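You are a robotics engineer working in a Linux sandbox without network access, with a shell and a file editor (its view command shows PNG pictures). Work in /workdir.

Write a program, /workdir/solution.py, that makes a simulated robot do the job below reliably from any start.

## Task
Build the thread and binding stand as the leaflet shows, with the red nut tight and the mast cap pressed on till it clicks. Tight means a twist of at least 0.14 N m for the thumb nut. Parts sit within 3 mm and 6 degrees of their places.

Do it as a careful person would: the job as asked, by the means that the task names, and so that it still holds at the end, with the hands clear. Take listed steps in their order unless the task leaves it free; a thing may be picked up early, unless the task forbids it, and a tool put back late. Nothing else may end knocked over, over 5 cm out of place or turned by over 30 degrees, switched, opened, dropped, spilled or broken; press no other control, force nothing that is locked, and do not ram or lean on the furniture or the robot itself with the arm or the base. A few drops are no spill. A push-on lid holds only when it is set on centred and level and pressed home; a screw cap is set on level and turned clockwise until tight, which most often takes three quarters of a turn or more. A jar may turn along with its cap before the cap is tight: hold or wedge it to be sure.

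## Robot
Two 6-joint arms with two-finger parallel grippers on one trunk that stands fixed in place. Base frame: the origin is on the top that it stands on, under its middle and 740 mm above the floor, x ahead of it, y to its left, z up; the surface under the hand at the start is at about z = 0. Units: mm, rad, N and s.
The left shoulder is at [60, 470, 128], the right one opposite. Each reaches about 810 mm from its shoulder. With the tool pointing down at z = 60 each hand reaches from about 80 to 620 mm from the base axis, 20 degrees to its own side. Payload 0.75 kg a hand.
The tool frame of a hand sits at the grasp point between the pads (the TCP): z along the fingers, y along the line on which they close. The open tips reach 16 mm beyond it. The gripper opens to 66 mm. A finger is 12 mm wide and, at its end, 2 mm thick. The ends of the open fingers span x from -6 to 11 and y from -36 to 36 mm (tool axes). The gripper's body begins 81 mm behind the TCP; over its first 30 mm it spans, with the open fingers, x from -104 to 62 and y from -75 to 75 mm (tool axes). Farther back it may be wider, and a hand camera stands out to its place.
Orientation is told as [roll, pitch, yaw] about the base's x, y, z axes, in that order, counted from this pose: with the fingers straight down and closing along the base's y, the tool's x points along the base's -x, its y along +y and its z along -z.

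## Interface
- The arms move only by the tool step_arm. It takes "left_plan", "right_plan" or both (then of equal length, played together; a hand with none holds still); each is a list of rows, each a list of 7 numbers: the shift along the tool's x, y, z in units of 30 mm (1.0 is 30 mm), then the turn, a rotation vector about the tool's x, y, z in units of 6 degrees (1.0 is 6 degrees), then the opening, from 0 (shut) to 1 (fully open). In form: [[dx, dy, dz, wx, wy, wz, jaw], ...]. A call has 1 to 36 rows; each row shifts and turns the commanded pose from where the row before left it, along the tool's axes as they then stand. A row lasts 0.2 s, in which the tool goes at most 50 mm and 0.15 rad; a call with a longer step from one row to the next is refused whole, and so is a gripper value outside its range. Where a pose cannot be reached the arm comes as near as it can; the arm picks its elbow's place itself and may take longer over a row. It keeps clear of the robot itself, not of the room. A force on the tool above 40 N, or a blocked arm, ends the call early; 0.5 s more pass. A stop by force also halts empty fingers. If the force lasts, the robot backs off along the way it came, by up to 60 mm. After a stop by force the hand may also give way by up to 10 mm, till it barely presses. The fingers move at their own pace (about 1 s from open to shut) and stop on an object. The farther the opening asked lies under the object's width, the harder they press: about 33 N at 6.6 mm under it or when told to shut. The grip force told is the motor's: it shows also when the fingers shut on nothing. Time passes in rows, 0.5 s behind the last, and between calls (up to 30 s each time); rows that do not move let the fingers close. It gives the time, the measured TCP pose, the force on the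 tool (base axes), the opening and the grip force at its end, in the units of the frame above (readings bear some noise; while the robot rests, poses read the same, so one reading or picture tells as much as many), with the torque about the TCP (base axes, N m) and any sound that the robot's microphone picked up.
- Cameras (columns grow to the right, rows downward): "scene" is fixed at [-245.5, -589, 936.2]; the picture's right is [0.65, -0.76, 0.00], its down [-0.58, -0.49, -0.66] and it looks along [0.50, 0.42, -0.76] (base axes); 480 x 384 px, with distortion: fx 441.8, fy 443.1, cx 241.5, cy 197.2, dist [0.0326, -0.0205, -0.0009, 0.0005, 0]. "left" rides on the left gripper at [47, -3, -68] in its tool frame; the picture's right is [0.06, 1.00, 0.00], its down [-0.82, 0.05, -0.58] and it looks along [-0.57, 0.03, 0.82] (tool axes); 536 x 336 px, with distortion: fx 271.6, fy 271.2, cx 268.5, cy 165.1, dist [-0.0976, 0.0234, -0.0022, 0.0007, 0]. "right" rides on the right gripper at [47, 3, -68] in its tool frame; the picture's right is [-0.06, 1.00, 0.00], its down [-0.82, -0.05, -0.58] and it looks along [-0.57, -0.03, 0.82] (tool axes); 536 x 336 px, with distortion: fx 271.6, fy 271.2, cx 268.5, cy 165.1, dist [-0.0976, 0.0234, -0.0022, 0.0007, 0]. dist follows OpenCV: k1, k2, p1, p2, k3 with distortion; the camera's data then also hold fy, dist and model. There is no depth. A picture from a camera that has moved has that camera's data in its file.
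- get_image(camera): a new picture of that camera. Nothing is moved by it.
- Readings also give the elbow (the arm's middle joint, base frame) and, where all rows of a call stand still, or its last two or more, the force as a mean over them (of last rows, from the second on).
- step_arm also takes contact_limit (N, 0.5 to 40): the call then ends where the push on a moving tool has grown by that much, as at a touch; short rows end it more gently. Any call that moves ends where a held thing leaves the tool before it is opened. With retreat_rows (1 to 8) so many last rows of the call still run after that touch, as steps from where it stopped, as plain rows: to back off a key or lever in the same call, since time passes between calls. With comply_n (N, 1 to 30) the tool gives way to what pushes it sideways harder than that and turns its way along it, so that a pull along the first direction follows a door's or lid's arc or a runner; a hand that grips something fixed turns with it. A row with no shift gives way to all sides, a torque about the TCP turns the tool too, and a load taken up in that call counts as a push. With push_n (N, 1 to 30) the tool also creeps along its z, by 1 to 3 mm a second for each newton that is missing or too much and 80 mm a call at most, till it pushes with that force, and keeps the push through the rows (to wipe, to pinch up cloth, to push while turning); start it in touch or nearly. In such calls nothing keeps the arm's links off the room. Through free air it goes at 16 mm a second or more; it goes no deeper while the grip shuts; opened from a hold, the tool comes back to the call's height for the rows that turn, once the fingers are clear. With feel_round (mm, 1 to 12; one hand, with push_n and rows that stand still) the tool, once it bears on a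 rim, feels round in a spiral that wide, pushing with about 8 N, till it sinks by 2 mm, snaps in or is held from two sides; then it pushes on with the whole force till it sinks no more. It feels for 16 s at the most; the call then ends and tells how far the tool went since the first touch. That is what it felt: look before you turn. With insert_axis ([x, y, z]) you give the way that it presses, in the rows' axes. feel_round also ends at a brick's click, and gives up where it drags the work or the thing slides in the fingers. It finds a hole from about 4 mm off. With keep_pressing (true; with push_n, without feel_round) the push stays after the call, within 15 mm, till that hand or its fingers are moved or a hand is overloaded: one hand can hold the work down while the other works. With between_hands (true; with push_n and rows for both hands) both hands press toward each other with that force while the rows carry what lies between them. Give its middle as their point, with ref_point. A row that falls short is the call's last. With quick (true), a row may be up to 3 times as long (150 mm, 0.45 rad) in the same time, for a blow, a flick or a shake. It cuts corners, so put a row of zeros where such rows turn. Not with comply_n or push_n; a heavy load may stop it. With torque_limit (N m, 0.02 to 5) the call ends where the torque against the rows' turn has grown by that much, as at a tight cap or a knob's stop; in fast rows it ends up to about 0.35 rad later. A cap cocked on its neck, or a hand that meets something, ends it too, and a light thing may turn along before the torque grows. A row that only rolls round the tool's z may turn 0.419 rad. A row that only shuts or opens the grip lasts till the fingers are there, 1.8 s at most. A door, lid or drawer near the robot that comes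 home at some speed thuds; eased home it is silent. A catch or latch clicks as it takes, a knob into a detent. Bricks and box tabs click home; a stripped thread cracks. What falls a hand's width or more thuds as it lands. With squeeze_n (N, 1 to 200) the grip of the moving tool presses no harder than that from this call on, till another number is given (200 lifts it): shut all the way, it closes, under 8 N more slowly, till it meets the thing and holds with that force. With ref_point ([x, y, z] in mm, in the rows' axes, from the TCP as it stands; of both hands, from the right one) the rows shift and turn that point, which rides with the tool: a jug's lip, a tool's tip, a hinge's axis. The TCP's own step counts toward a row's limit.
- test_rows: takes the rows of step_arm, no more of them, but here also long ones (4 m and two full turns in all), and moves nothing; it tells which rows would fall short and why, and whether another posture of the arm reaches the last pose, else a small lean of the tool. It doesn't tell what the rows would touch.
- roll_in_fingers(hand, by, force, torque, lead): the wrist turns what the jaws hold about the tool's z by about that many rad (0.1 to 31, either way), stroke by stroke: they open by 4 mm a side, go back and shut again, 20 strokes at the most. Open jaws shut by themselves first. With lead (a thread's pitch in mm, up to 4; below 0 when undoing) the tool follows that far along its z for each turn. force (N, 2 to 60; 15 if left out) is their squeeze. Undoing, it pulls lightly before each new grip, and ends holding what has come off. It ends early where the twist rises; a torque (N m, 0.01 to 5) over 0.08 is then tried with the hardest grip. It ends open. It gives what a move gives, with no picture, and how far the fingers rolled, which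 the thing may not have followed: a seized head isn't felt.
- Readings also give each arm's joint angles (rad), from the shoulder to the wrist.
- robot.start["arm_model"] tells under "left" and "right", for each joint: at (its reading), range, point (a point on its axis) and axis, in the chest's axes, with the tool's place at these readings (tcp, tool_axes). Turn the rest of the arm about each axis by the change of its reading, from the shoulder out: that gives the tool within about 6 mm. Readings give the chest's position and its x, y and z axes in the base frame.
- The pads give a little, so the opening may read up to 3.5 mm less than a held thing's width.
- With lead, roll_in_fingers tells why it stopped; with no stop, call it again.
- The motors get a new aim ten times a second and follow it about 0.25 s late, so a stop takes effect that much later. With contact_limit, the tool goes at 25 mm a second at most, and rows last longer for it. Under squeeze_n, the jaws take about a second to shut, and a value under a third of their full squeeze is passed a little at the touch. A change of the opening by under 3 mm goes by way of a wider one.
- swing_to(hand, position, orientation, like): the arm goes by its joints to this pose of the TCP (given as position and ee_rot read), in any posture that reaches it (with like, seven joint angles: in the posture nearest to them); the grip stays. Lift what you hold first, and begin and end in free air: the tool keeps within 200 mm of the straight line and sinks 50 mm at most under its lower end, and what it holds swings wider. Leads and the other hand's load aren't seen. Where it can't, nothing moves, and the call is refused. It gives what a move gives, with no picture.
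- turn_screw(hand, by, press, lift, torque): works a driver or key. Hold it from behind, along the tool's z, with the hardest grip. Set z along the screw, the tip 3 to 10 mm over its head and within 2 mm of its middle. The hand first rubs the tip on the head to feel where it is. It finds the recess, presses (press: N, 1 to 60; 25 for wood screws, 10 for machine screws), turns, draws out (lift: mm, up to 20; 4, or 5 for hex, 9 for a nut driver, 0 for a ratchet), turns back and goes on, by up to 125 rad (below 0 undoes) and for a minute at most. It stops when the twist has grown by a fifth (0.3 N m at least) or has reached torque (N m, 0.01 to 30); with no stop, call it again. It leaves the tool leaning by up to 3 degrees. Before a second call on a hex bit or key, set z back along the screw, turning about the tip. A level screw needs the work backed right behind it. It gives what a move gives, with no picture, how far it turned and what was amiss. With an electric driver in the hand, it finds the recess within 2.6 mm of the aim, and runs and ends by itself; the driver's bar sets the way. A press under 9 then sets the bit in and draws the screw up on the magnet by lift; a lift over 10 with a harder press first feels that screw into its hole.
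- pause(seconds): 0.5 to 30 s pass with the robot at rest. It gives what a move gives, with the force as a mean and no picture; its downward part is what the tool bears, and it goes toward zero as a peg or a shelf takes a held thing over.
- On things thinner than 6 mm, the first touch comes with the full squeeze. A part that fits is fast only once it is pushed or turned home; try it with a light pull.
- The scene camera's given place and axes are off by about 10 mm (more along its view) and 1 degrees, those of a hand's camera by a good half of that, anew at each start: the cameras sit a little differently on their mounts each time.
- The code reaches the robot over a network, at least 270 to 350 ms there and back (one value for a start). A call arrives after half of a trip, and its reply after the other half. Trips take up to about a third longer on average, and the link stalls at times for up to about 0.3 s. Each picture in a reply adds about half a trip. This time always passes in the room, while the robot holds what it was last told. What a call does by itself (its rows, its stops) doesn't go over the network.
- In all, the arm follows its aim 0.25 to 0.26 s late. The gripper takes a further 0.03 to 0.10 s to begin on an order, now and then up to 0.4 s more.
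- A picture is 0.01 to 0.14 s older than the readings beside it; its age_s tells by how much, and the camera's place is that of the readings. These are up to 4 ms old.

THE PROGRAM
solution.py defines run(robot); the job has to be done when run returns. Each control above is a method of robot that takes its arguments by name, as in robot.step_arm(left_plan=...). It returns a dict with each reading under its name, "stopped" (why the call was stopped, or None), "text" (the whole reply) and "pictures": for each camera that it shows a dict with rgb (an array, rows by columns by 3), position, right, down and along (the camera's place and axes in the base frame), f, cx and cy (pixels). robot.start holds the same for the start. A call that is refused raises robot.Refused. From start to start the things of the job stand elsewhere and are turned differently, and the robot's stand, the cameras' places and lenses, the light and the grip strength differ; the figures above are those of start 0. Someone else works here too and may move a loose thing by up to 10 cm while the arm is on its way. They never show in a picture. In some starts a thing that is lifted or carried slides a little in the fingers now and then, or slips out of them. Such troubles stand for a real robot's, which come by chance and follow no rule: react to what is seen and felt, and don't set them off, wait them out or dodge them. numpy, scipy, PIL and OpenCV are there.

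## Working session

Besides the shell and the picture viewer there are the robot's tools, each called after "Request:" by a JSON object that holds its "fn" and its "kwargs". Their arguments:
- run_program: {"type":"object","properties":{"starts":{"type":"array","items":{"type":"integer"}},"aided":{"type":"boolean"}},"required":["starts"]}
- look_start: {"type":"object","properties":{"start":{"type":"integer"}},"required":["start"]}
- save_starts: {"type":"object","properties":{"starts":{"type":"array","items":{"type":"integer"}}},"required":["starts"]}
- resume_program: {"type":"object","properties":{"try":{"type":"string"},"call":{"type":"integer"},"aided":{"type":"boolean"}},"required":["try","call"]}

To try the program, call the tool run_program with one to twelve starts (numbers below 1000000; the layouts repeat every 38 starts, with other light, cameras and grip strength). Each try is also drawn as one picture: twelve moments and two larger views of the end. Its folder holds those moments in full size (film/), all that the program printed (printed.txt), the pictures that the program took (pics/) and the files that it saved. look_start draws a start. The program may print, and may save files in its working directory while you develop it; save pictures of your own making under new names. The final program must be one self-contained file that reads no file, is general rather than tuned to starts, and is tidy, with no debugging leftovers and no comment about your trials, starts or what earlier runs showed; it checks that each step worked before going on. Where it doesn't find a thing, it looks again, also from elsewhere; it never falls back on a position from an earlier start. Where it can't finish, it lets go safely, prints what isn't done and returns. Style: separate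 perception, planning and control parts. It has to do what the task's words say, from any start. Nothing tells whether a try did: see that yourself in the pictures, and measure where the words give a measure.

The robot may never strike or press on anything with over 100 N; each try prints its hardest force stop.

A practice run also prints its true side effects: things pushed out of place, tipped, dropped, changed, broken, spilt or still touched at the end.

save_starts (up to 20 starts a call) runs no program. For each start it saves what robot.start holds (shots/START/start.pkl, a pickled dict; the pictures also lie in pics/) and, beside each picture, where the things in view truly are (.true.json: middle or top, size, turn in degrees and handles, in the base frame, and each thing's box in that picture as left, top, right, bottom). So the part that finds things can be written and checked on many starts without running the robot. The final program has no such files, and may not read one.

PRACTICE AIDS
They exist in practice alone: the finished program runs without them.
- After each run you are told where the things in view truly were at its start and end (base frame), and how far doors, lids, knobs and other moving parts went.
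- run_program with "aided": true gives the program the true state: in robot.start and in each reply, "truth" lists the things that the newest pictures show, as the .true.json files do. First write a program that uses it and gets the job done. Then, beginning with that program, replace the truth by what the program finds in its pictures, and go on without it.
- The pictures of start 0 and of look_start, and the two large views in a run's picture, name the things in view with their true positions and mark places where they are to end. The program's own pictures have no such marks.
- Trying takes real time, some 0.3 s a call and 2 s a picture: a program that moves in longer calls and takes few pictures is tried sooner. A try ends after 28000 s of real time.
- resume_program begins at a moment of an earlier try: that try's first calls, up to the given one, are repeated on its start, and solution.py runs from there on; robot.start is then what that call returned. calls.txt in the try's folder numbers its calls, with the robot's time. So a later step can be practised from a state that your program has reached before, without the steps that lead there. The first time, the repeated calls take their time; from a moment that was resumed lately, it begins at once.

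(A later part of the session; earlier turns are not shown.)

```bash
cd /workdir; ls; ls src exp dev; wc -l src/*.py exp/*.py dev/*.py t2.py; cat src/10_basics.py
```

```text
base.py
cam0.py
dev
exp
mont.py
pics
runs
shots
solution.py
src
start0
t.py
t2.py
tab.py
v
dev:
ba4.pkl
cal.pkl
ed.py
geo.py
kin.py
lib.py
mask_left.npy
mask_right.npy
par.sh

exp:
mini.py
survey.py

src:
10_basics.py
20_shapes.py
30_camera.py
35_world.py
38_scene.py
  158 src/10_basics.py
  213 src/20_shapes.py
  205 src/30_camera.py
  159 src/35_world.py
  277 src/38_scene.py
   38 exp/mini.py
   12 exp/survey.py
  129 dev/ed.py
  116 dev/geo.py
   36 dev/kin.py
   25 dev/lib.py
   26 t2.py
 1394 total
import math

import cv2
import numpy as np
from scipy.spatial.transform import Rotation

# ======================================================================================
# Geometry and kinematics (mm and rad; poses are 4 x 4 matrices in the base frame)
# ======================================================================================

UP = np.array([0.0, 0.0, 1.0])
TOOL_DOWN = np.diag([-1.0, 1.0, -1.0])


def turn(vector):
    return cv2.Rodrigues(np.asarray(vector, float))[0]


def turn_vector(rotation):
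    return Rotation.from_matrix(rotation).as_rotvec()


def about(axis, angle):
    """Rotation matrices about a coordinate axis (0, 1 or 2) for any array of angles."""
    angle = np.asarray(angle, float)
    i, j = (axis + 1) % 3, (axis + 2) % 3
    out = np.zeros(angle.shape + (3, 3))
    out[..., axis, axis] = 1
    out[..., i, i] = out[..., j, j] = np.cos(angle)
    out[..., j, i] = np.sin(angle)
    out[..., i, j] = -out[..., j, i]
    return out


def pose(position=(0, 0, 0), rotation=np.eye(3)):
    position = np.asarray(position, float)
    out = np.zeros(np.broadcast_shapes(position.shape[:-1], rotation.shape[:-2]) + (4, 4))
    out[..., :3, :3], out[..., :3, 3], out[..., 3, 3] = rotation, position, 1
    return out


def inverse(frame):
    return np.linalg.inv(frame)


def shifted(frame, shift):
    out = frame.copy()
    out[..., :3, 3] += shift
    return out


def to_world(frame, points):
    return np.asarray(points, float) @ frame[:3, :3].T + frame[:3, 3]


def to_local(frame, points):
    return (points - frame[:3, 3]) @ frame[:3, :3]


def skew(v):
    return np.array([[0, -v[2], v[1]], [v[2], 0, -v[0]], [-v[1], v[0], 0]])


def norm(vectors):
    return np.linalg.norm(vectors, axis=-1)


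def wrap(angle, period=2 * np.pi):
    return (angle + period / 2) % period - period / 2


def yaw_of(frame):
    return math.atan2(frame[1, 0] - frame[0, 1], frame[0, 0] + frame[1, 1])


def tilt_of(frame):
    return math.acos(np.clip(frame[2, 2], -1, 1))


def tool_rotation(heading, lean=0.0):
    """Fingers down and closing across the heading; a positive lean points them forward."""
    return about(2, heading) @ about(1, -np.asarray(lean)) @ TOOL_DOWN


def blend(start, end, steps):
    """Poses along the straight line from start (left out) to end."""
    share = np.arange(1, steps + 1)[:, None] / steps
    vector = turn_vector(start[:3, :3].T @ end[:3, :3])
    return pose(start[:3, 3] + share * (end[:3, 3] - start[:3, 3]),
                start[:3, :3] @ Rotation.from_rotvec(share * vector).as_matrix())


def gap_between(start, end):
    """Distance and angle between two poses."""
    return norm(end[:3, 3] - start[:3, 3]), norm(turn_vector(start[:3, :3].T @ end[:3, :3]))


UPPER_ARM = np.array([59.55, 0.0, 300.0])
FOREARM = 300.0
HAND = 199.75
JOINT_LOW = np.array([-3.0, -1.75, 0.33, -2.9, 0.22, -2.95])
JOINT_HIGH = np.array([3.0, 1.17, 3.0, 2.9, 2.12, 2.95])
JOINT_AXES = (2, 1, 1, 2, 1, 2)


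def link_frames(shoulder, joints):
    """Poses of the six links and of the TCP, for one posture or many."""
    joints = np.asarray(joints, float)
    offsets = (shoulder, (0, 0, 0), UPPER_ARM, (0, 0, FOREARM), (0, 0, 0), (0, 0, 0))
    frames = [np.eye(4)]
    for i, axis in enumerate(JOINT_AXES):
        frames.append(frames[-1] @ pose(offsets[i], about(axis, joints[..., i])))
    frames.append(frames[-1] @ pose((0, 0, HAND)))
    return np.stack(frames[1:], axis=-3)


def forward(shoulder, joints):
    return link_frames(shoulder, joints)[..., 6, :, :]


def solve_joints(shoulder, tool):
    """Elbow-up joint angles for one tool pose or many; NaN where the arm is too short."""
    wrist = tool[..., :3, 3] - HAND * tool[..., :3, 2] - shoulder
    waist = np.arctan2(wrist[..., 1], wrist[..., 0])
    upper, crank = norm(UPPER_ARM), math.atan2(UPPER_ARM[0], UPPER_ARM[2])
    cosine = (norm(wrist) ** 2 - upper ** 2 - FOREARM ** 2) / (2 * upper * FOREARM)
    bend = np.arccos(np.where(np.abs(cosine) <= 1, cosine, np.nan))
    lift = (np.arctan2(norm(wrist[..., :2]), wrist[..., 2]) - crank
            - np.arctan2(FOREARM * np.sin(bend), upper + FOREARM * np.cos(bend)))
    rest = np.swapaxes(about(2, waist) @ about(1, lift + bend + crank), -1, -2) @ tool[..., :3, :3]
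    return np.stack([waist, lift, bend + crank, np.arctan2(rest[..., 1, 2], rest[..., 0, 2]),
                     np.arccos(np.clip(rest[..., 2, 2], -1, 1)),
                     np.arctan2(rest[..., 2, 1], -rest[..., 2, 0])], axis=-1)


def joint_room(joints):
    """How far postures stay inside the joint ranges; below zero outside or out of reach."""
    return np.nan_to_num(np.minimum(joints - JOINT_LOW, JOINT_HIGH - joints), nan=-1).min(axis=-1)


def joint_twists(frames):
    """Twist (shift of the origin, turn) of everything behind each joint, per rad: 6 x 6."""
    axes = np.array([frames[i, :3, axis] for i, axis in enumerate(JOINT_AXES)])
    return np.hstack([np.cross(frames[:6, :3, 3], axes), axes]).T


LINK_MASSES = ((1, 0.8, (42, 0, 214)), (2, 0.32, (0, 0, 105)), (3, 0.41, (0, 0, -50)),
               (4, 0.12, (0, 0, 45)), (5, 0.65, (-12, 0, 85)))


def gravity_torques(frames):
    """Torque of the arm's weight on each joint, in N m."""
    twists = joint_twists(frames)
    torques = np.zeros(6)
    for link, mass, centre in LINK_MASSES:
        rise = twists[2] + np.cross(twists[3:].T, to_world(frames[link], centre))[:, 2]
        torques[:link + 1] -= 9.81e-3 * mass * rise[:link + 1]
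    return torques
```

```bash
cd /workdir; cat src/20_shapes.py; cat src/35_world.py
```

```text
# ======================================================================================
# Shapes of the parts (origin: middle of the underside, z up)
# ======================================================================================

RIM, FLANK, LINE = range(3)


class Shape:
    """Edges that a camera can see, and the solid rounds and boxes that hide things."""

    def __init__(self):
        self.edges, self.styles, self.rounds, self.boxes = [], [], [], []

    def edge(self, style, start, end, arc=(0, 2 * np.pi), faint=False):
        """start and end are (x, y, z, radius); a faint edge shows only in silhouette."""
        self.edges.append([*start, *end])
        self.styles.append([style, *arc, faint])
        return self

    def rim(self, z, radius, x=0, y=0, **options):
        return self.edge(RIM, (x, y, z, radius), (x, y, z, radius), **options)

    def line(self, start, end, faint=False):
        return self.edge(LINE, (*start, 0), (*end, 0), faint=faint)

    def lathe(self, *profile, x=0, y=0, sharp=(), plain=()):
        """A turned body from (z, radius) points; sharp rims always show, plain ones never."""
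        for i, (z, radius) in enumerate(profile):
            if i not in plain:
                self.rim(z, radius, x, y, faint=i not in sharp)
        for (z0, r0), (z1, r1) in zip(profile, profile[1:]):
            self.rounds.append([x, y, z0, r0, z1, r1])
            self.edge(FLANK, (x, y, z0, r0), (x, y, z1, r1))
        return self

    def puck(self, height, radius, bevel):
        return self.lathe((0, radius - bevel), (bevel, radius), (height - bevel, radius),
                          (height, radius - bevel))

    def frame(self, z, half_x, half_y, x=0, y=0):
        corners = [(x + i * half_x, y + j * half_y, z) for i, j in ((-1, -1), (1, -1), (1, 1), (-1, 1))]
        for start, end in zip(corners, corners[1:] + corners[:1]):
            self.line(start, end)
        return self

    def box(self, z0, z1, half_x, half_y, x=0, y=0, foot=True):
        self.boxes.append([x - half_x, y - half_y, z0, x + half_x, y + half_y, z1])
        for z in (z1, z0)[:1 + foot]:
            self.frame(z, half_x, half_y, x, y)
        for i in (-half_x, half_x):
            for j in (-half_y, half_y):
                self.line((x + i, y + j, z0), (x + i, y + j, z1))
        return self

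    def done(self):
        self.edges, self.styles = np.array(self.edges, float), np.array(self.styles, float)
        self.rounds = np.array(self.rounds, float).reshape(-1, 6)
        self.boxes = np.array(self.boxes, float).reshape(-1, 6)
        angles = np.linspace(0, 2 * np.pi, 24, endpoint=False)
        ring = np.c_[np.cos(angles), np.sin(angles), 0 * angles]
        self.hulls = [np.vstack([ring * r0 + (x, y, z0), ring * r1 + (x, y, z1)])
                      for x, y, z0, r0, z1, r1 in self.rounds]
        self.hulls += [np.array([(x, y, z) for x in box[0::3] for y in box[1::3] for z in box[2::3]])
                       for box in self.boxes]
        points = np.vstack(self.hulls + [self.edges[:, :3], self.edges[:, 4:7]])
        self.low, self.high = points.min(axis=0), points.max(axis=0)
        self.centre = (self.low + self.high) / 2
        self.radius = norm(points - self.centre).max()
        return self

    def hides(self, points, eye, margin=0.12, span=(0.0, 1.0)):
        """Which points have a solid, shrunk by the margin, on their way to the eye."""
        way = eye - points
        way = np.where(np.abs(way) < 1e-9, 1e-9, way)
        x, y, z0, r0, z1, r1 = self.rounds.T[:, :, None]
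        ends = np.stack([z0 + margin - points[:, 2], z1 - margin - points[:, 2]]) / way[:, 2]
        first, last = np.maximum(ends.min(axis=0), span[0]), np.minimum(ends.max(axis=0), span[1])
        slope = (r1 - r0) / (z1 - z0)
        dx, dy, radius = points[:, 0] - x, points[:, 1] - y, r0 - margin + slope * (points[:, 2] - z0)
        a = way[:, 0] ** 2 + way[:, 1] ** 2 - (slope * way[:, 2]) ** 2
        b = dx * way[:, 0] + dy * way[:, 1] - radius * slope * way[:, 2]
        c = dx ** 2 + dy ** 2 - radius ** 2
        nearest = np.clip(-b / np.where(np.abs(a) < 1e-9, 1e-9, a), first, last)
        depth = np.minimum.reduce([a * t * t + 2 * b * t + c for t in (first, last, nearest)])
        ends = np.stack([self.boxes[:, None, :3] + margin - points,
                         self.boxes[:, None, 3:] - margin - points]) / way
        return (((depth < 0) & (first < last)).any(axis=0)
                | (np.maximum(ends.min(axis=0).max(axis=2), span[0])
                   < np.minimum(ends.max(axis=0).min(axis=2), span[1])).any(axis=0))

    def outline(self, eye, pitch):
        """Edge points seen from the eye, about pitch rad apart, and their directions."""
        samples = [np.zeros((0, 3))]
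        for i, (edge, (style, first, last, _)) in enumerate(zip(self.edges, self.styles)):
            sight = eye - (edge[:3] + edge[4:7]) / 2
            distance = math.sqrt(sight @ sight)
            if style == RIM:
                count = int(np.clip(edge[3] * (last - first) / distance / pitch, 4, 120))
                angles = first + (np.arange(count) + 0.5) / count * (last - first)
                samples.append(np.c_[np.full(count, i), np.zeros(count), angles])
                continue
            along = edge[4:7] - edge[:3]
            length = math.sqrt(max(along @ along - (along @ sight / distance) ** 2, 0))
            count = int(min(length / distance / pitch, 80))
            angles = [0.0]
            if style == FLANK:
                sight = eye - edge[:3]
                cosine = (edge[3] + (edge[7] - edge[3]) / along[2] * sight[2]) / (norm(sight[:2]) + 1e-9)
                angles = [math.atan2(sight[1], sight[0]) + side * math.acos(cosine)
                          for side in (-1, 1) if abs(cosine) < 0.95]
            for angle in angles if count > 1 else ():
                samples.append(np.c_[np.full(count - 1, i), np.arange(1, count) / count, np.full(count - 1, angle)])
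        index, share, angle = np.vstack(samples).T
        edges, styles = self.edges[index.astype(int)], self.styles[index.astype(int)]

        def point(share, angle):
            middle = edges[:, :4] + share[:, None] * (edges[:, 4:] - edges[:, :4])
            return middle[:, :3] + middle[:, 3:] * np.c_[np.cos(angle), np.sin(angle), 0 * angle]

        points, on_rim = point(share, angle), styles[:, 0] == RIM
        directions = point(share + 1e-3 * ~on_rim, angle + 1e-3 * on_rim) - points
        shown = ~self.hides(points, eye) & ~((styles[:, 3] > 0) & self.hides(points, eye, span=(-1.0, 0.0)))
        return points[shown], directions[shown] / norm(directions[shown])[:, None]


OUTER_PIN_Y, MAST_Y, INNER_PIN_Y, STUD_Y = 144.7, 82.7, 20.7, -122.4
BASE_TOP, PIN_SOCKET_TOP, MAST_SOCKET_TOP, BOSS_TOP, SHAFT_TOP, STUD_TOP = 14.8, 32.0, 42.8, 23.8, 85.0, 97.0
MAST_SHOULDER, MAST_LENGTH, PIN_LENGTH, RACK_FLOOR = 226.0, 246.0, 100.0, 6.0
RACK_PIN_YS = (-48.0, -96.0)
LEAFLET_LEAN = 0.545


def base_shape():
    shape, half_x, half_y = Shape(), 37.4, 177.2
    for z0, z1, radius in ((3.9, 14, 20.2), (14, BASE_TOP, 19.4)):
        shape.boxes += [[-half_x - radius, -half_y, z0, half_x + radius, half_y, z1],
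                        [-half_x, -half_y - radius, z0, half_x, half_y + radius, z1]]
        shape.rounds += [[i * half_x, j * half_y, z0, radius, z1, radius] for i in (-1, 1) for j in (-1, 1)]
    for z, radius in ((3.9, 20.2), (14, 20.2), (BASE_TOP, 19.4)):
        for k, (i, j) in enumerate(((1, 1), (-1, 1), (-1, -1), (1, -1))):
            shape.rim(z, radius, i * half_x, j * half_y, arc=(k * np.pi / 2, (k + 1) * np.pi / 2), faint=True)
        for i in (-1, 1):
            shape.line((i * (half_x + radius), -half_y, z), (i * (half_x + radius), half_y, z), faint=True)
            shape.line((-half_x, i * (half_y + radius), z), (half_x, i * (half_y + radius), z), faint=True)
    for y in (OUTER_PIN_Y, INNER_PIN_Y):
        shape.lathe((BASE_TOP, 11.8), (PIN_SOCKET_TOP, 11.8), y=y, plain=[0], sharp=[1])
        shape.rim(PIN_SOCKET_TOP, 4.1, y=y)
    shape.box(BASE_TOP, MAST_SOCKET_TOP, 10.9, 10.9, y=MAST_Y).frame(MAST_SOCKET_TOP, 6.4, 6.4, y=MAST_Y)
    for z0, z1, radius in ((BASE_TOP, BOSS_TOP, 14.8), (BOSS_TOP, SHAFT_TOP, 5), (SHAFT_TOP, STUD_TOP, 4)):
        shape.lathe((z0, radius), (z1, radius), y=STUD_Y, plain=[0], sharp=[1])
    return shape


def guide_shape():
    shape = Shape().box(0, 12, 9.8, 9.8).frame(12, 4.4, 4.4)
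    shape.boxes.append([-4.7, -62.1, 0, 4.7, 62.1, 12])
    for side in (-1, 1):
        shape.lathe((0, 8.5), (12, 8.5), y=side * 62.1, sharp=[0]).rim(12, 4.2, y=side * 62.1)
        for x in (-4.7, 4.7):
            for z in (0, 12):
                shape.line((x, side * 9.8, z), (x, side * 55, z), faint=True)
    return shape


def cone_shape():
    shape = Shape().lathe((10, 34), (102, 24.6), (108, 16), sharp=[0], plain=[2])
    return shape.lathe((108, 12), (120, 12), sharp=[0, 1]).rim(120, 9)


SHAPES = {kind: shape.done() for kind, shape in {
    "base": base_shape(),
    "rack": Shape().box(0, 31.4, 28.2, 45.9, y=-69.8).box(RACK_FLOOR, 38.4, 14.7, 14.7),
    "leaflet": Shape().box(0, 297, 1.5, 210, x=1.5),
    "arm foot": Shape().lathe((0, 110), (20, 110)).lathe((20, 62), (130, 62)).box(0, 60, 60, 45, x=-140),
    "post": Shape().lathe((0, 52), (70, 52), (130, 30)),
    "pin": Shape().lathe((0, 3.2), (0.8, 4), (PIN_LENGTH - 0.8, 4), (PIN_LENGTH, 3.2)),
    "plate": Shape().puck(2.9, 46, 0.3).lathe((2.9, 10.9), (15, 10.9), sharp=[0, 1]).rim(15, 4.25),
    "foam": Shape().puck(9, 28.9, 0.6).rim(9, 11.7),
    "holder": Shape().lathe((0, 15.3), (35, 13.1), (41, 11), sharp=[0, 2]).rim(41, 4.3),
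    "blue cone": cone_shape(),
    "yellow cone": cone_shape(),
    "felt": Shape().puck(8, 20, 0.9).rim(8, 5.3),
    "disc": Shape().puck(3.9, 65, 0.3).lathe((3.9, 17.9), (15, 17.9), plain=[0], sharp=[1]).rim(15, 5.2),
    "roll": Shape().puck(22, 48, 1.3).rim(22, 22.6).rim(22, 19.5),
    "collar": Shape().puck(12, 12, 0.9).rim(12, 5.3),
    "nut": Shape().lathe((0, 15.8), (14.8, 15.8), sharp=[0, 1]).rim(14.8, 3.9),
    "mast": Shape().box(0, MAST_SHOULDER, 6, 6).box(MAST_SHOULDER, MAST_LENGTH, 4, 4, foot=False),
    "guide": guide_shape(),
    "cap": Shape().lathe((0, 8.8), (11.6, 8.8), (14.7, 7.4), sharp=[0]),
}.items()}

# A finger, from the middle of the closed jaws (tool axes): the edges that the hand's camera
# sees, and the corners of its blade and root.
FINGER_EDGES = np.array([[(8.5, 1.15, 15.15), (16.1, 18.35, -23.3)], [(9.0, 0, 14.4), (-1.1, -0.1, 14.3)],
                         [(-0.7, -0.25, 16.0), (-18.3, 4.7, -32.5)]])
FINGER_HULLS = ([(9, 0, 15.5), (8.5, 1.3, 15.5), (-1, -0.2, 15.5), (20.5, 28, -45), (20, 5, -45),
                 (-30, 7.5, -62), (-30, 36, -62)],
                [(x, y, z) for x, z in ((19, -40), (26, -47), (26, -60), (-25, -62)) for y in (6.5, 42)])
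PAD = np.array([4.0, 0.0, 15.5])        # middle of the fingertips' ends, in the tool frame


def finger_places(points, opening):
    """The points of both fingers at an opening."""
    return [(np.asarray(points, float) + (0, opening / 2, 0)) * (1, side, 1) for side in (-1, 1)]


def jaws_shape(opening):
    shape = Shape()
    for start, end in np.vstack(finger_places(FINGER_EDGES, opening)):
        shape.line(start + 0.1 * (end - start), end - 0.1 * (end - start))
    return shape.done()


# ======================================================================================
# Perception 2: one Kalman filter for the arms' reading errors and the poses of all things
# ======================================================================================

SHOULDERS = {"left": np.array([60.0, 470.0, 128.0]), "right": np.array([60.0, -470.0, 128.0])}


def tool_reading(reply, side):
    return pose(reply[side + "_position"], Rotation.from_euler("xyz", reply[side + "_ee_rot"]).as_matrix() @ TOOL_DOWN)


def twist_at(point):
    """Carries a twist from the base's origin to a point."""
    return np.block([[np.eye(3), -skew(point)], [np.zeros((3, 3)), np.eye(3)]])


class Filter:
    def __init__(self):
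        self.mean, self.spread = np.zeros(0), np.zeros((0, 0))

    def add(self, deviations):
        part = slice(len(self.mean), len(self.mean) + len(deviations))
        self.mean = np.pad(self.mean, (0, len(deviations)))
        self.spread = np.pad(self.spread, (0, len(deviations)))
        self.forget(part, deviations)
        return part

    def forget(self, part, deviations):
        self.spread[part, :] = self.spread[:, part] = 0
        self.loosen(part, deviations)

    def loosen(self, part, deviations):
        self.spread[part, part] += np.diag(np.square(deviations))

    def fade(self, part, kept, deviations):
        """Lets states drift back toward zero with the given standing deviations."""
        self.mean[part] *= kept
        self.spread[part, :] *= kept[:, None]
        self.spread[:, part] *= kept
        self.loosen(part, deviations * np.sqrt(1 - kept ** 2))

    def measure(self, rates, weight, pull):
        """Takes in a measurement in information form; rates tell how the states change it."""
        cross = self.spread @ rates.T
        gain = cross @ np.linalg.inv(np.eye(len(weight)) + weight @ rates @ cross)
        self.mean = self.mean + gain @ pull
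        self.spread = self.spread - gain @ weight @ cross.T
        self.spread = (self.spread + self.spread.T) / 2


class Body:
    """Something with a pose that hangs, with six error states, on a parent (None: the table)."""

    def __init__(self, states, parent, local, deviations):
        self.states, self.part = states, states.add(deviations)
        self.parent, self.anchor = parent, local

    def hang(self, parent, local, deviations):
        self.parent, self.anchor = parent, local
        self.states.mean[self.part] = 0
        self.states.forget(self.part, deviations)

    def pass_to(self, parent, deviations):
        """Changes the parent where the body stands, and keeps what is known about it."""
        where, rates = self.pose, self.rates()
        self.parent, self.anchor = parent, (where if parent is None else inverse(parent.pose) @ where)
        self.states.mean[self.part] = 0
        change = np.eye(len(self.states.mean))
        change[self.part] = np.linalg.solve(self.rates()[:, self.part], rates - (parent.rates() if parent else 0))
        self.states.spread = change @ self.states.spread @ change.T
        self.states.loosen(self.part, deviations)

    @property
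    def local(self):
        error = self.states.mean[self.part]
        return self.anchor @ pose(error[:3], turn(error[3:]))

    @property
    def pose(self):
        return self.parent.pose @ self.local if self.parent else self.local

    @property
    def position(self):
        return self.pose[:3, 3]

    def rates(self):
        """Twist of the body per unit of each state."""
        rates = self.parent.rates() if self.parent else np.zeros((6, len(self.states.mean)))
        where = self.pose
        axes = where[:3, :3] @ turn(-self.states.mean[self.part][3:])
        rates[:, self.part] = twist_at(-where[:3, 3]) @ np.kron(np.eye(2), axes)
        return rates


class ArmModel:
    """Where an arm truly is: its readings plus joint offsets, flex under weight, play and a shifted foot."""

    OFFSETS = np.array([0.012, 0.008, 0.007, 0.04, 0.03, 0.045])
    FLEX = np.array([1e-4, 0.0015, 0.002, 0.005, 0.004, 0.004])
    PLAY = np.array([0.0007, 0.0007, 0.001, 0.002, 0.002, 0.002])

    def __init__(self, states, side, reply):
        self.states, self.side = states, side
        self.offsets, self.flex, self.play = (states.add(d) for d in (self.OFFSETS, self.FLEX, self.PLAY))
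        self.foot = states.add([6, 4, 3])
        states.mean[self.flex][4] = -0.005
        self.reading = solve_joints(SHOULDERS[side], tool_reading(reply, side))
        self.load = self.torques(self.reading)
        self.cache = (None, None)
        self.mount = inverse(tool_reading(reply, side)) @ Picture(side, reply["pictures"][side]).told
        self.camera = Body(states, self, self.mount, [5, 4, 6, 0.007, 0.007, 0.007])
        self.opening = reply[side + "_opening"]

    def torques(self, joints):
        return gravity_torques(link_frames(SHOULDERS[self.side], joints))

    def read(self, tool):
        joints = solve_joints(SHOULDERS[self.side], tool)
        if np.isfinite(joints).all():
            moved = np.abs(joints - self.reading)
            self.states.fade(self.play, np.exp(-moved / 0.3 - moved.max() / 1.5), self.PLAY)
            self.reading, self.load = joints, self.torques(joints)

    def errors(self, load):
        mean = self.states.mean
        return mean[self.offsets] + mean[self.play] + mean[self.flex] * load

    @property
    def joints(self):
        return self.reading + self.errors(self.load)

    @property
    def shoulder(self):
        return SHOULDERS[self.side] + self.states.mean[self.foot]

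    @property
    def frames(self):
        shoulder, joints = self.shoulder, self.joints
        key = (*shoulder, *joints)
        if key != self.cache[0]:
            self.cache = (key, link_frames(shoulder, joints))
        return self.cache[1]

    @property
    def pose(self):
        return self.frames[6]

    def rates(self):
        rates, twists = np.zeros((6, len(self.states.mean))), joint_twists(self.frames)
        rates[:, self.offsets] = rates[:, self.play] = twists
        rates[:, self.flex] = twists * self.load
        rates[:3, self.foot] = np.eye(3)
        return rates

    def reading_for(self, joints):
        """The joint readings at which the arm truly stands in this posture."""
        return joints - self.errors(self.torques(joints))
```

```bash
cd /workdir; cat src/30_camera.py
```

```text
# ======================================================================================
# Perception 1: pictures, and fitting a shape's edges to them
# ======================================================================================

def grown(mask, pixels):
    return cv2.dilate(mask, cv2.getStructuringElement(cv2.MORPH_ELLIPSE, (2 * pixels + 1,) * 2))


class Picture:
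    """A picture with its lens. `pose` is the camera's best known pose, `told` the robot's own figure."""

    def __init__(self, camera, data, opening=0.0):
        self.camera, self.opening, self.fits = camera, opening, []
        self.focal = np.array([data["f"], data.get("fy", data["f"])])
        self.middle = np.array([data["cx"], data["cy"]])
        self.lens = np.array(data.get("dist", np.zeros(5)), float)
        axes = Rotation.from_matrix(np.array([data["right"], data["down"], data["along"]], float).T)
        self.told = self.pose = pose(data["position"], axes.as_matrix())
        self.image = cv2.GaussianBlur(np.asarray(data["rgb"], np.float32), (0, 0), 0.6)
        self.size = np.array(self.image.shape[1::-1])
        self.blocked = np.zeros(self.image.shape[:2], np.uint8)
        bright = self.image.reshape(-1, 3)[::7]
        bright = bright[bright.min(axis=1) >= np.percentile(bright.min(axis=1), 70)]
        self.image *= 200 / np.maximum(np.median(bright, axis=0), 60)
        red, green, blue = np.log(self.image + 8).transpose(2, 0, 1)
        self.shades = np.stack([red - green, blue - green, np.log((self.image.mean(axis=2) + 8) / 208)], axis=-1)
        smooth = cv2.GaussianBlur(self.image, (0, 0), 0.9)
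        across, down = (cv2.Sobel(smooth, -1, i, 1 - i) / 8 for i in (1, 0))
        self.structure = np.stack([(a * b).mean(axis=2) for a, b in
                                   ((across, across), (across, down), (down, down))], axis=-1)

    @property
    def eye(self):
        return self.pose[:3, 3]

    def pixels(self, local):
        depth = np.maximum(local[..., 2], 5)
        x, y = np.clip(local[..., 0] / depth, -1.6, 1.6), np.clip(local[..., 1] / depth, -1.2, 1.2)
        k1, k2, p1, p2, k3 = self.lens
        r2 = x * x + y * y
        gain = 1 + r2 * (k1 + r2 * (k2 + r2 * k3))
        return self.middle + self.focal * np.stack([x * gain + 2 * p1 * x * y + p2 * (r2 + 2 * x * x),
                                                    y * gain + p1 * (r2 + 2 * y * y) + 2 * p2 * x * y], axis=-1)

    def project(self, points):
        return self.pixels(to_local(self.pose, points))

    def slopes(self, points):
        """Pixels, and their change per mm along the base axes: (n, 2) and (n, 2, 3)."""
        pixels = self.project(points)
        return pixels, np.stack([(self.project(points + 0.01 * axis) - pixels) * 100 for axis in np.eye(3)], axis=-1)

    def at_height(self, pixels, z):
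        """Where the pixels' rays meet a level plane; NaN for rays that do not."""
        matrix = np.array([[self.focal[0], 0, self.middle[0]], [0, self.focal[1], self.middle[1]], [0, 0, 1]])
        flat = cv2.undistortPoints(np.array(pixels, float).reshape(-1, 1, 2), matrix, self.lens)[:, 0]
        rays = np.c_[flat, np.ones(len(flat))] @ self.pose[:3, :3].T
        reach = (z - self.eye[2]) / np.where(np.abs(rays[:, 2]) < 1e-6, np.nan, rays[:, 2])
        return self.eye + rays * np.where(reach > 0, reach, np.nan)[:, None]

    def shows(self, pixels, border=4):
        inside = ((pixels >= border) & (pixels <= self.size - 1 - border)).all(axis=-1)
        columns, rows = np.rint(pixels[inside]).astype(int).T
        inside[inside] = self.blocked[rows, columns] == 0
        return inside

    def silhouette(self, hulls, frame):
        mask = np.zeros_like(self.blocked)
        for hull in hulls:
            local = to_local(self.pose, to_world(frame, hull))
            if local[:, 2].max() > 10:
                corners = np.rint(self.pixels(local) * 8).astype(np.int32)
                cv2.fillConvexPoly(mask, cv2.convexHull(corners), 1, shift=3)
        return mask

    def block_fingers(self, tool, opening, margin):
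        hulls = [hull for corners in FINGER_HULLS for hull in finger_places(corners, opening)]
        shares = np.linspace(0, 1, 8)[:, None, None, None]
        hulls = [(hull[:, None] * shares + hull * (1 - shares)).reshape(-1, 3) for hull in hulls]
        self.blocked |= grown(self.silhouette(hulls, tool), margin)

    def edge_quality(self, pixels, normals):
        """How well the picture has an edge across each normal; clutter counts as nothing."""
        spots = np.clip(np.rint(pixels).astype(int), 0, self.size - 1)
        xx, xy, yy = np.moveaxis(self.structure[spots[..., 1], spots[..., 0]], -1, 0)
        across = normals[..., 0] ** 2 * xx + 2 * normals[..., 0] * normals[..., 1] * xy + normals[..., 1] ** 2 * yy
        excess = np.sqrt(np.maximum(across, 0)) - 1.5 * np.sqrt(np.maximum(xx + yy - across, 0))
        return np.tanh(excess / 5) * (self.blocked[spots[..., 1], spots[..., 0]] == 0)

    def nearest_edges(self, pixels, normals, reach):
        """Offset along each normal to the best edge within reach, and its contrast per pixel."""
        steps = np.arange(-reach - 1, reach + 1.01, 0.5)
        profile = 0
        for side in (-0.8, 0, 0.8):
            spots = (pixels + side * normals[:, ::-1] * (1, -1))[:, None] + steps[:, None] * normals[:, None]
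            profile = profile + cv2.remap(self.image, spots.astype(np.float32), None, cv2.INTER_CUBIC,
                                          borderMode=cv2.BORDER_REPLICATE) / 3
        slope, steps = norm(profile[:, 2:] - profile[:, :-2]) / math.sqrt(3), steps[1:-1]
        peaks = (slope[:, 1:-1] >= slope[:, :-2]) & (slope[:, 1:-1] > slope[:, 2:])
        merit = peaks * np.sqrt(slope[:, 1:-1]) * np.exp(-0.5 * (steps[1:-1] / (0.6 * reach)) ** 2)
        rows, best = np.arange(len(pixels)), merit.argmax(axis=1) + 1
        before, peak, after = (slope[rows, best + i] for i in (-1, 0, 1))
        offsets = steps[best] + 0.25 * (before - after) / np.minimum(before - 2 * peak + after, -1e-6)
        found = merit.max(axis=1) > 0
        return np.where(found, offsets, 0), np.where(found, peak, 0)


class Fit:
    """Fits a shape to a picture's edges. `spread` is the covariance of its pose relative to the camera
    (shift of its origin, then turn, in base axes); `blockers` are (shape, pose) that may hide it."""

    def __init__(self, picture, shape, frame, spread, blockers=()):
        self.picture, self.shape, self.start, self.spread = picture, shape, frame, spread
        self.blockers = [(solid, where) for solid, where in blockers if self.may_hide(solid, where)]
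        self.change = np.zeros(6)
        self.support, self.surprise = 0.0, 0.0
        self.trace()

    @property
    def frame(self):
        return pose(self.start[:3, 3] + self.change[:3], turn(self.change[3:]) @ self.start[:3, :3])

    def may_hide(self, solid, where):
        sights = [to_world(frame, shape.centre) - self.picture.eye
                  for shape, frame in ((self.shape, self.start), (solid, where))]
        near, far = norm(sights[0]), norm(sights[1])
        apart = math.acos(np.clip(sights[0] @ sights[1] / near / far, -1, 1))
        return apart < 1.5 * (self.shape.radius / near + solid.radius / far) + 0.05

    def trace(self):
        """Works out which edge points should show."""
        picture, frame = self.picture, self.frame
        eye = to_local(frame, picture.eye)
        local, directions = self.shape.outline(eye, min(2.5 / picture.focal[0], 0.2 * self.shape.radius / norm(eye)))
        points = to_world(frame, local)
        seen = to_local(picture.pose, points)
        keep = (seen[:, 2] > 25) & picture.shows(picture.pixels(seen))
        for solid, where in self.blockers:
            keep[keep] = ~solid.hides(to_local(where, points[keep]), to_local(where, picture.eye), margin=-0.5)
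        self.share = keep.sum() / max(len(keep), 1)
        self.local, self.directions = local[keep], directions[keep]

    def linearise(self):
        """Pixels and normals of the edge points, and each pixel's change with the pose: (n, 2, 6)."""
        frame = self.frame
        points = to_world(frame, self.local)
        pixels, slopes = self.picture.slopes(points)
        tangents = np.einsum("nij,nj->ni", slopes, self.directions @ frame[:3, :3].T)
        normals = tangents[:, ::-1] * (-1, 1) / (norm(tangents)[:, None] + 1e-9)
        return pixels, normals, np.concatenate([slopes, np.cross((points - frame[:3, 3])[:, None], slopes)], axis=-1)

    def pixel_spread(self):
        rates = self.linearise()[2].mean(axis=0)
        return rates, rates @ self.spread @ rates.T + 0.25 * np.eye(2)

    def seek(self):
        """Slides and stretches the outline over its likely range to where it meets the edges best."""
        pixels, normals, rates = (values[::max(1, len(self.local) // 120)] for values in self.linearise())
        mean_rates, spread = self.pixel_spread()
        reach = np.minimum(3.5 * np.sqrt(np.diag(spread)), 50)
        if reach.max() < 2.5:
            return
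        gain = self.spread @ mean_rates.T @ np.linalg.inv(spread)
        rest = self.spread - gain @ mean_rates @ self.spread
        rows = np.einsum("ni,nij->nj", normals, rates)
        variances, patterns = np.linalg.eigh(rows @ rest @ rows.T)
        stretch = rest @ rows.T @ patterns[:, -1] / math.sqrt(variances[-1] + 1e-9)
        steps = min(int(3 * math.sqrt(abs(variances[-1]) / len(rows)) / 2), 8)
        axes = [np.arange(-(r // step), r // step + 1) * step for r, step in zip(reach, 1 + (reach > 16))]
        grid = np.stack(np.meshgrid(*axes), axis=-1).reshape(-1, 2)
        unlikely = np.einsum("ni,ij,nj->n", grid, np.linalg.inv(spread), grid)
        grid, unlikely = grid[unlikely < 14], unlikely[unlikely < 14]
        best = (-np.inf, None)
        for amount in np.arange(-steps, steps + 1) * 3 / (steps + 0.5):
            changes = grid @ gain.T + amount * stretch
            moved = pixels + np.einsum("nij,kj->kni", rates, changes, optimize=True)
            merit = self.picture.edge_quality(moved, normals).mean(axis=1) - 0.012 * (unlikely + amount ** 2)
            best = max(best, (merit.max(), changes[merit.argmax()]), key=lambda option: option[0])
        self.change = self.change + best[1]
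        self.trace()

    def refine(self, reaches=(3, 2, 1.5)):
        """Gauss-Newton on the nearest edges. Leaves the measurement as `weight` and `pull`."""
        for reach in reaches:
            if len(self.local) < 10:
                return False
            pixels, normals, _ = self.linearise()
            offsets, contrast = self.picture.nearest_edges(pixels, normals, reach)
            targets = pixels + offsets[:, None] * normals
            trust = np.clip((contrast - 1.5) / 10, 0, 1) * 3 / reach ** 2
            for _ in range(3):
                pixels, _, rates = self.linearise()
                misses = ((targets - pixels) * normals).sum(axis=1)
                rows = np.einsum("ni,nij->nj", normals, rates)
                weights = trust / (1 + (misses / (0.35 * reach)) ** 2)
                self.weight = rows.T @ (rows * weights[:, None])
                self.pull = rows.T @ (weights * (misses + rows @ self.change))
                self.change = self.spread @ np.linalg.solve(np.eye(6) + self.weight @ self.spread, self.pull)
            if reach > 2:
                self.trace()
        self.support = float(np.mean((np.abs(misses) < 0.9) & (contrast > 2.5)))
        self.surprise = float(self.change @ np.linalg.solve(self.spread + 1e-9 * np.eye(6), self.change))
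        return True
```

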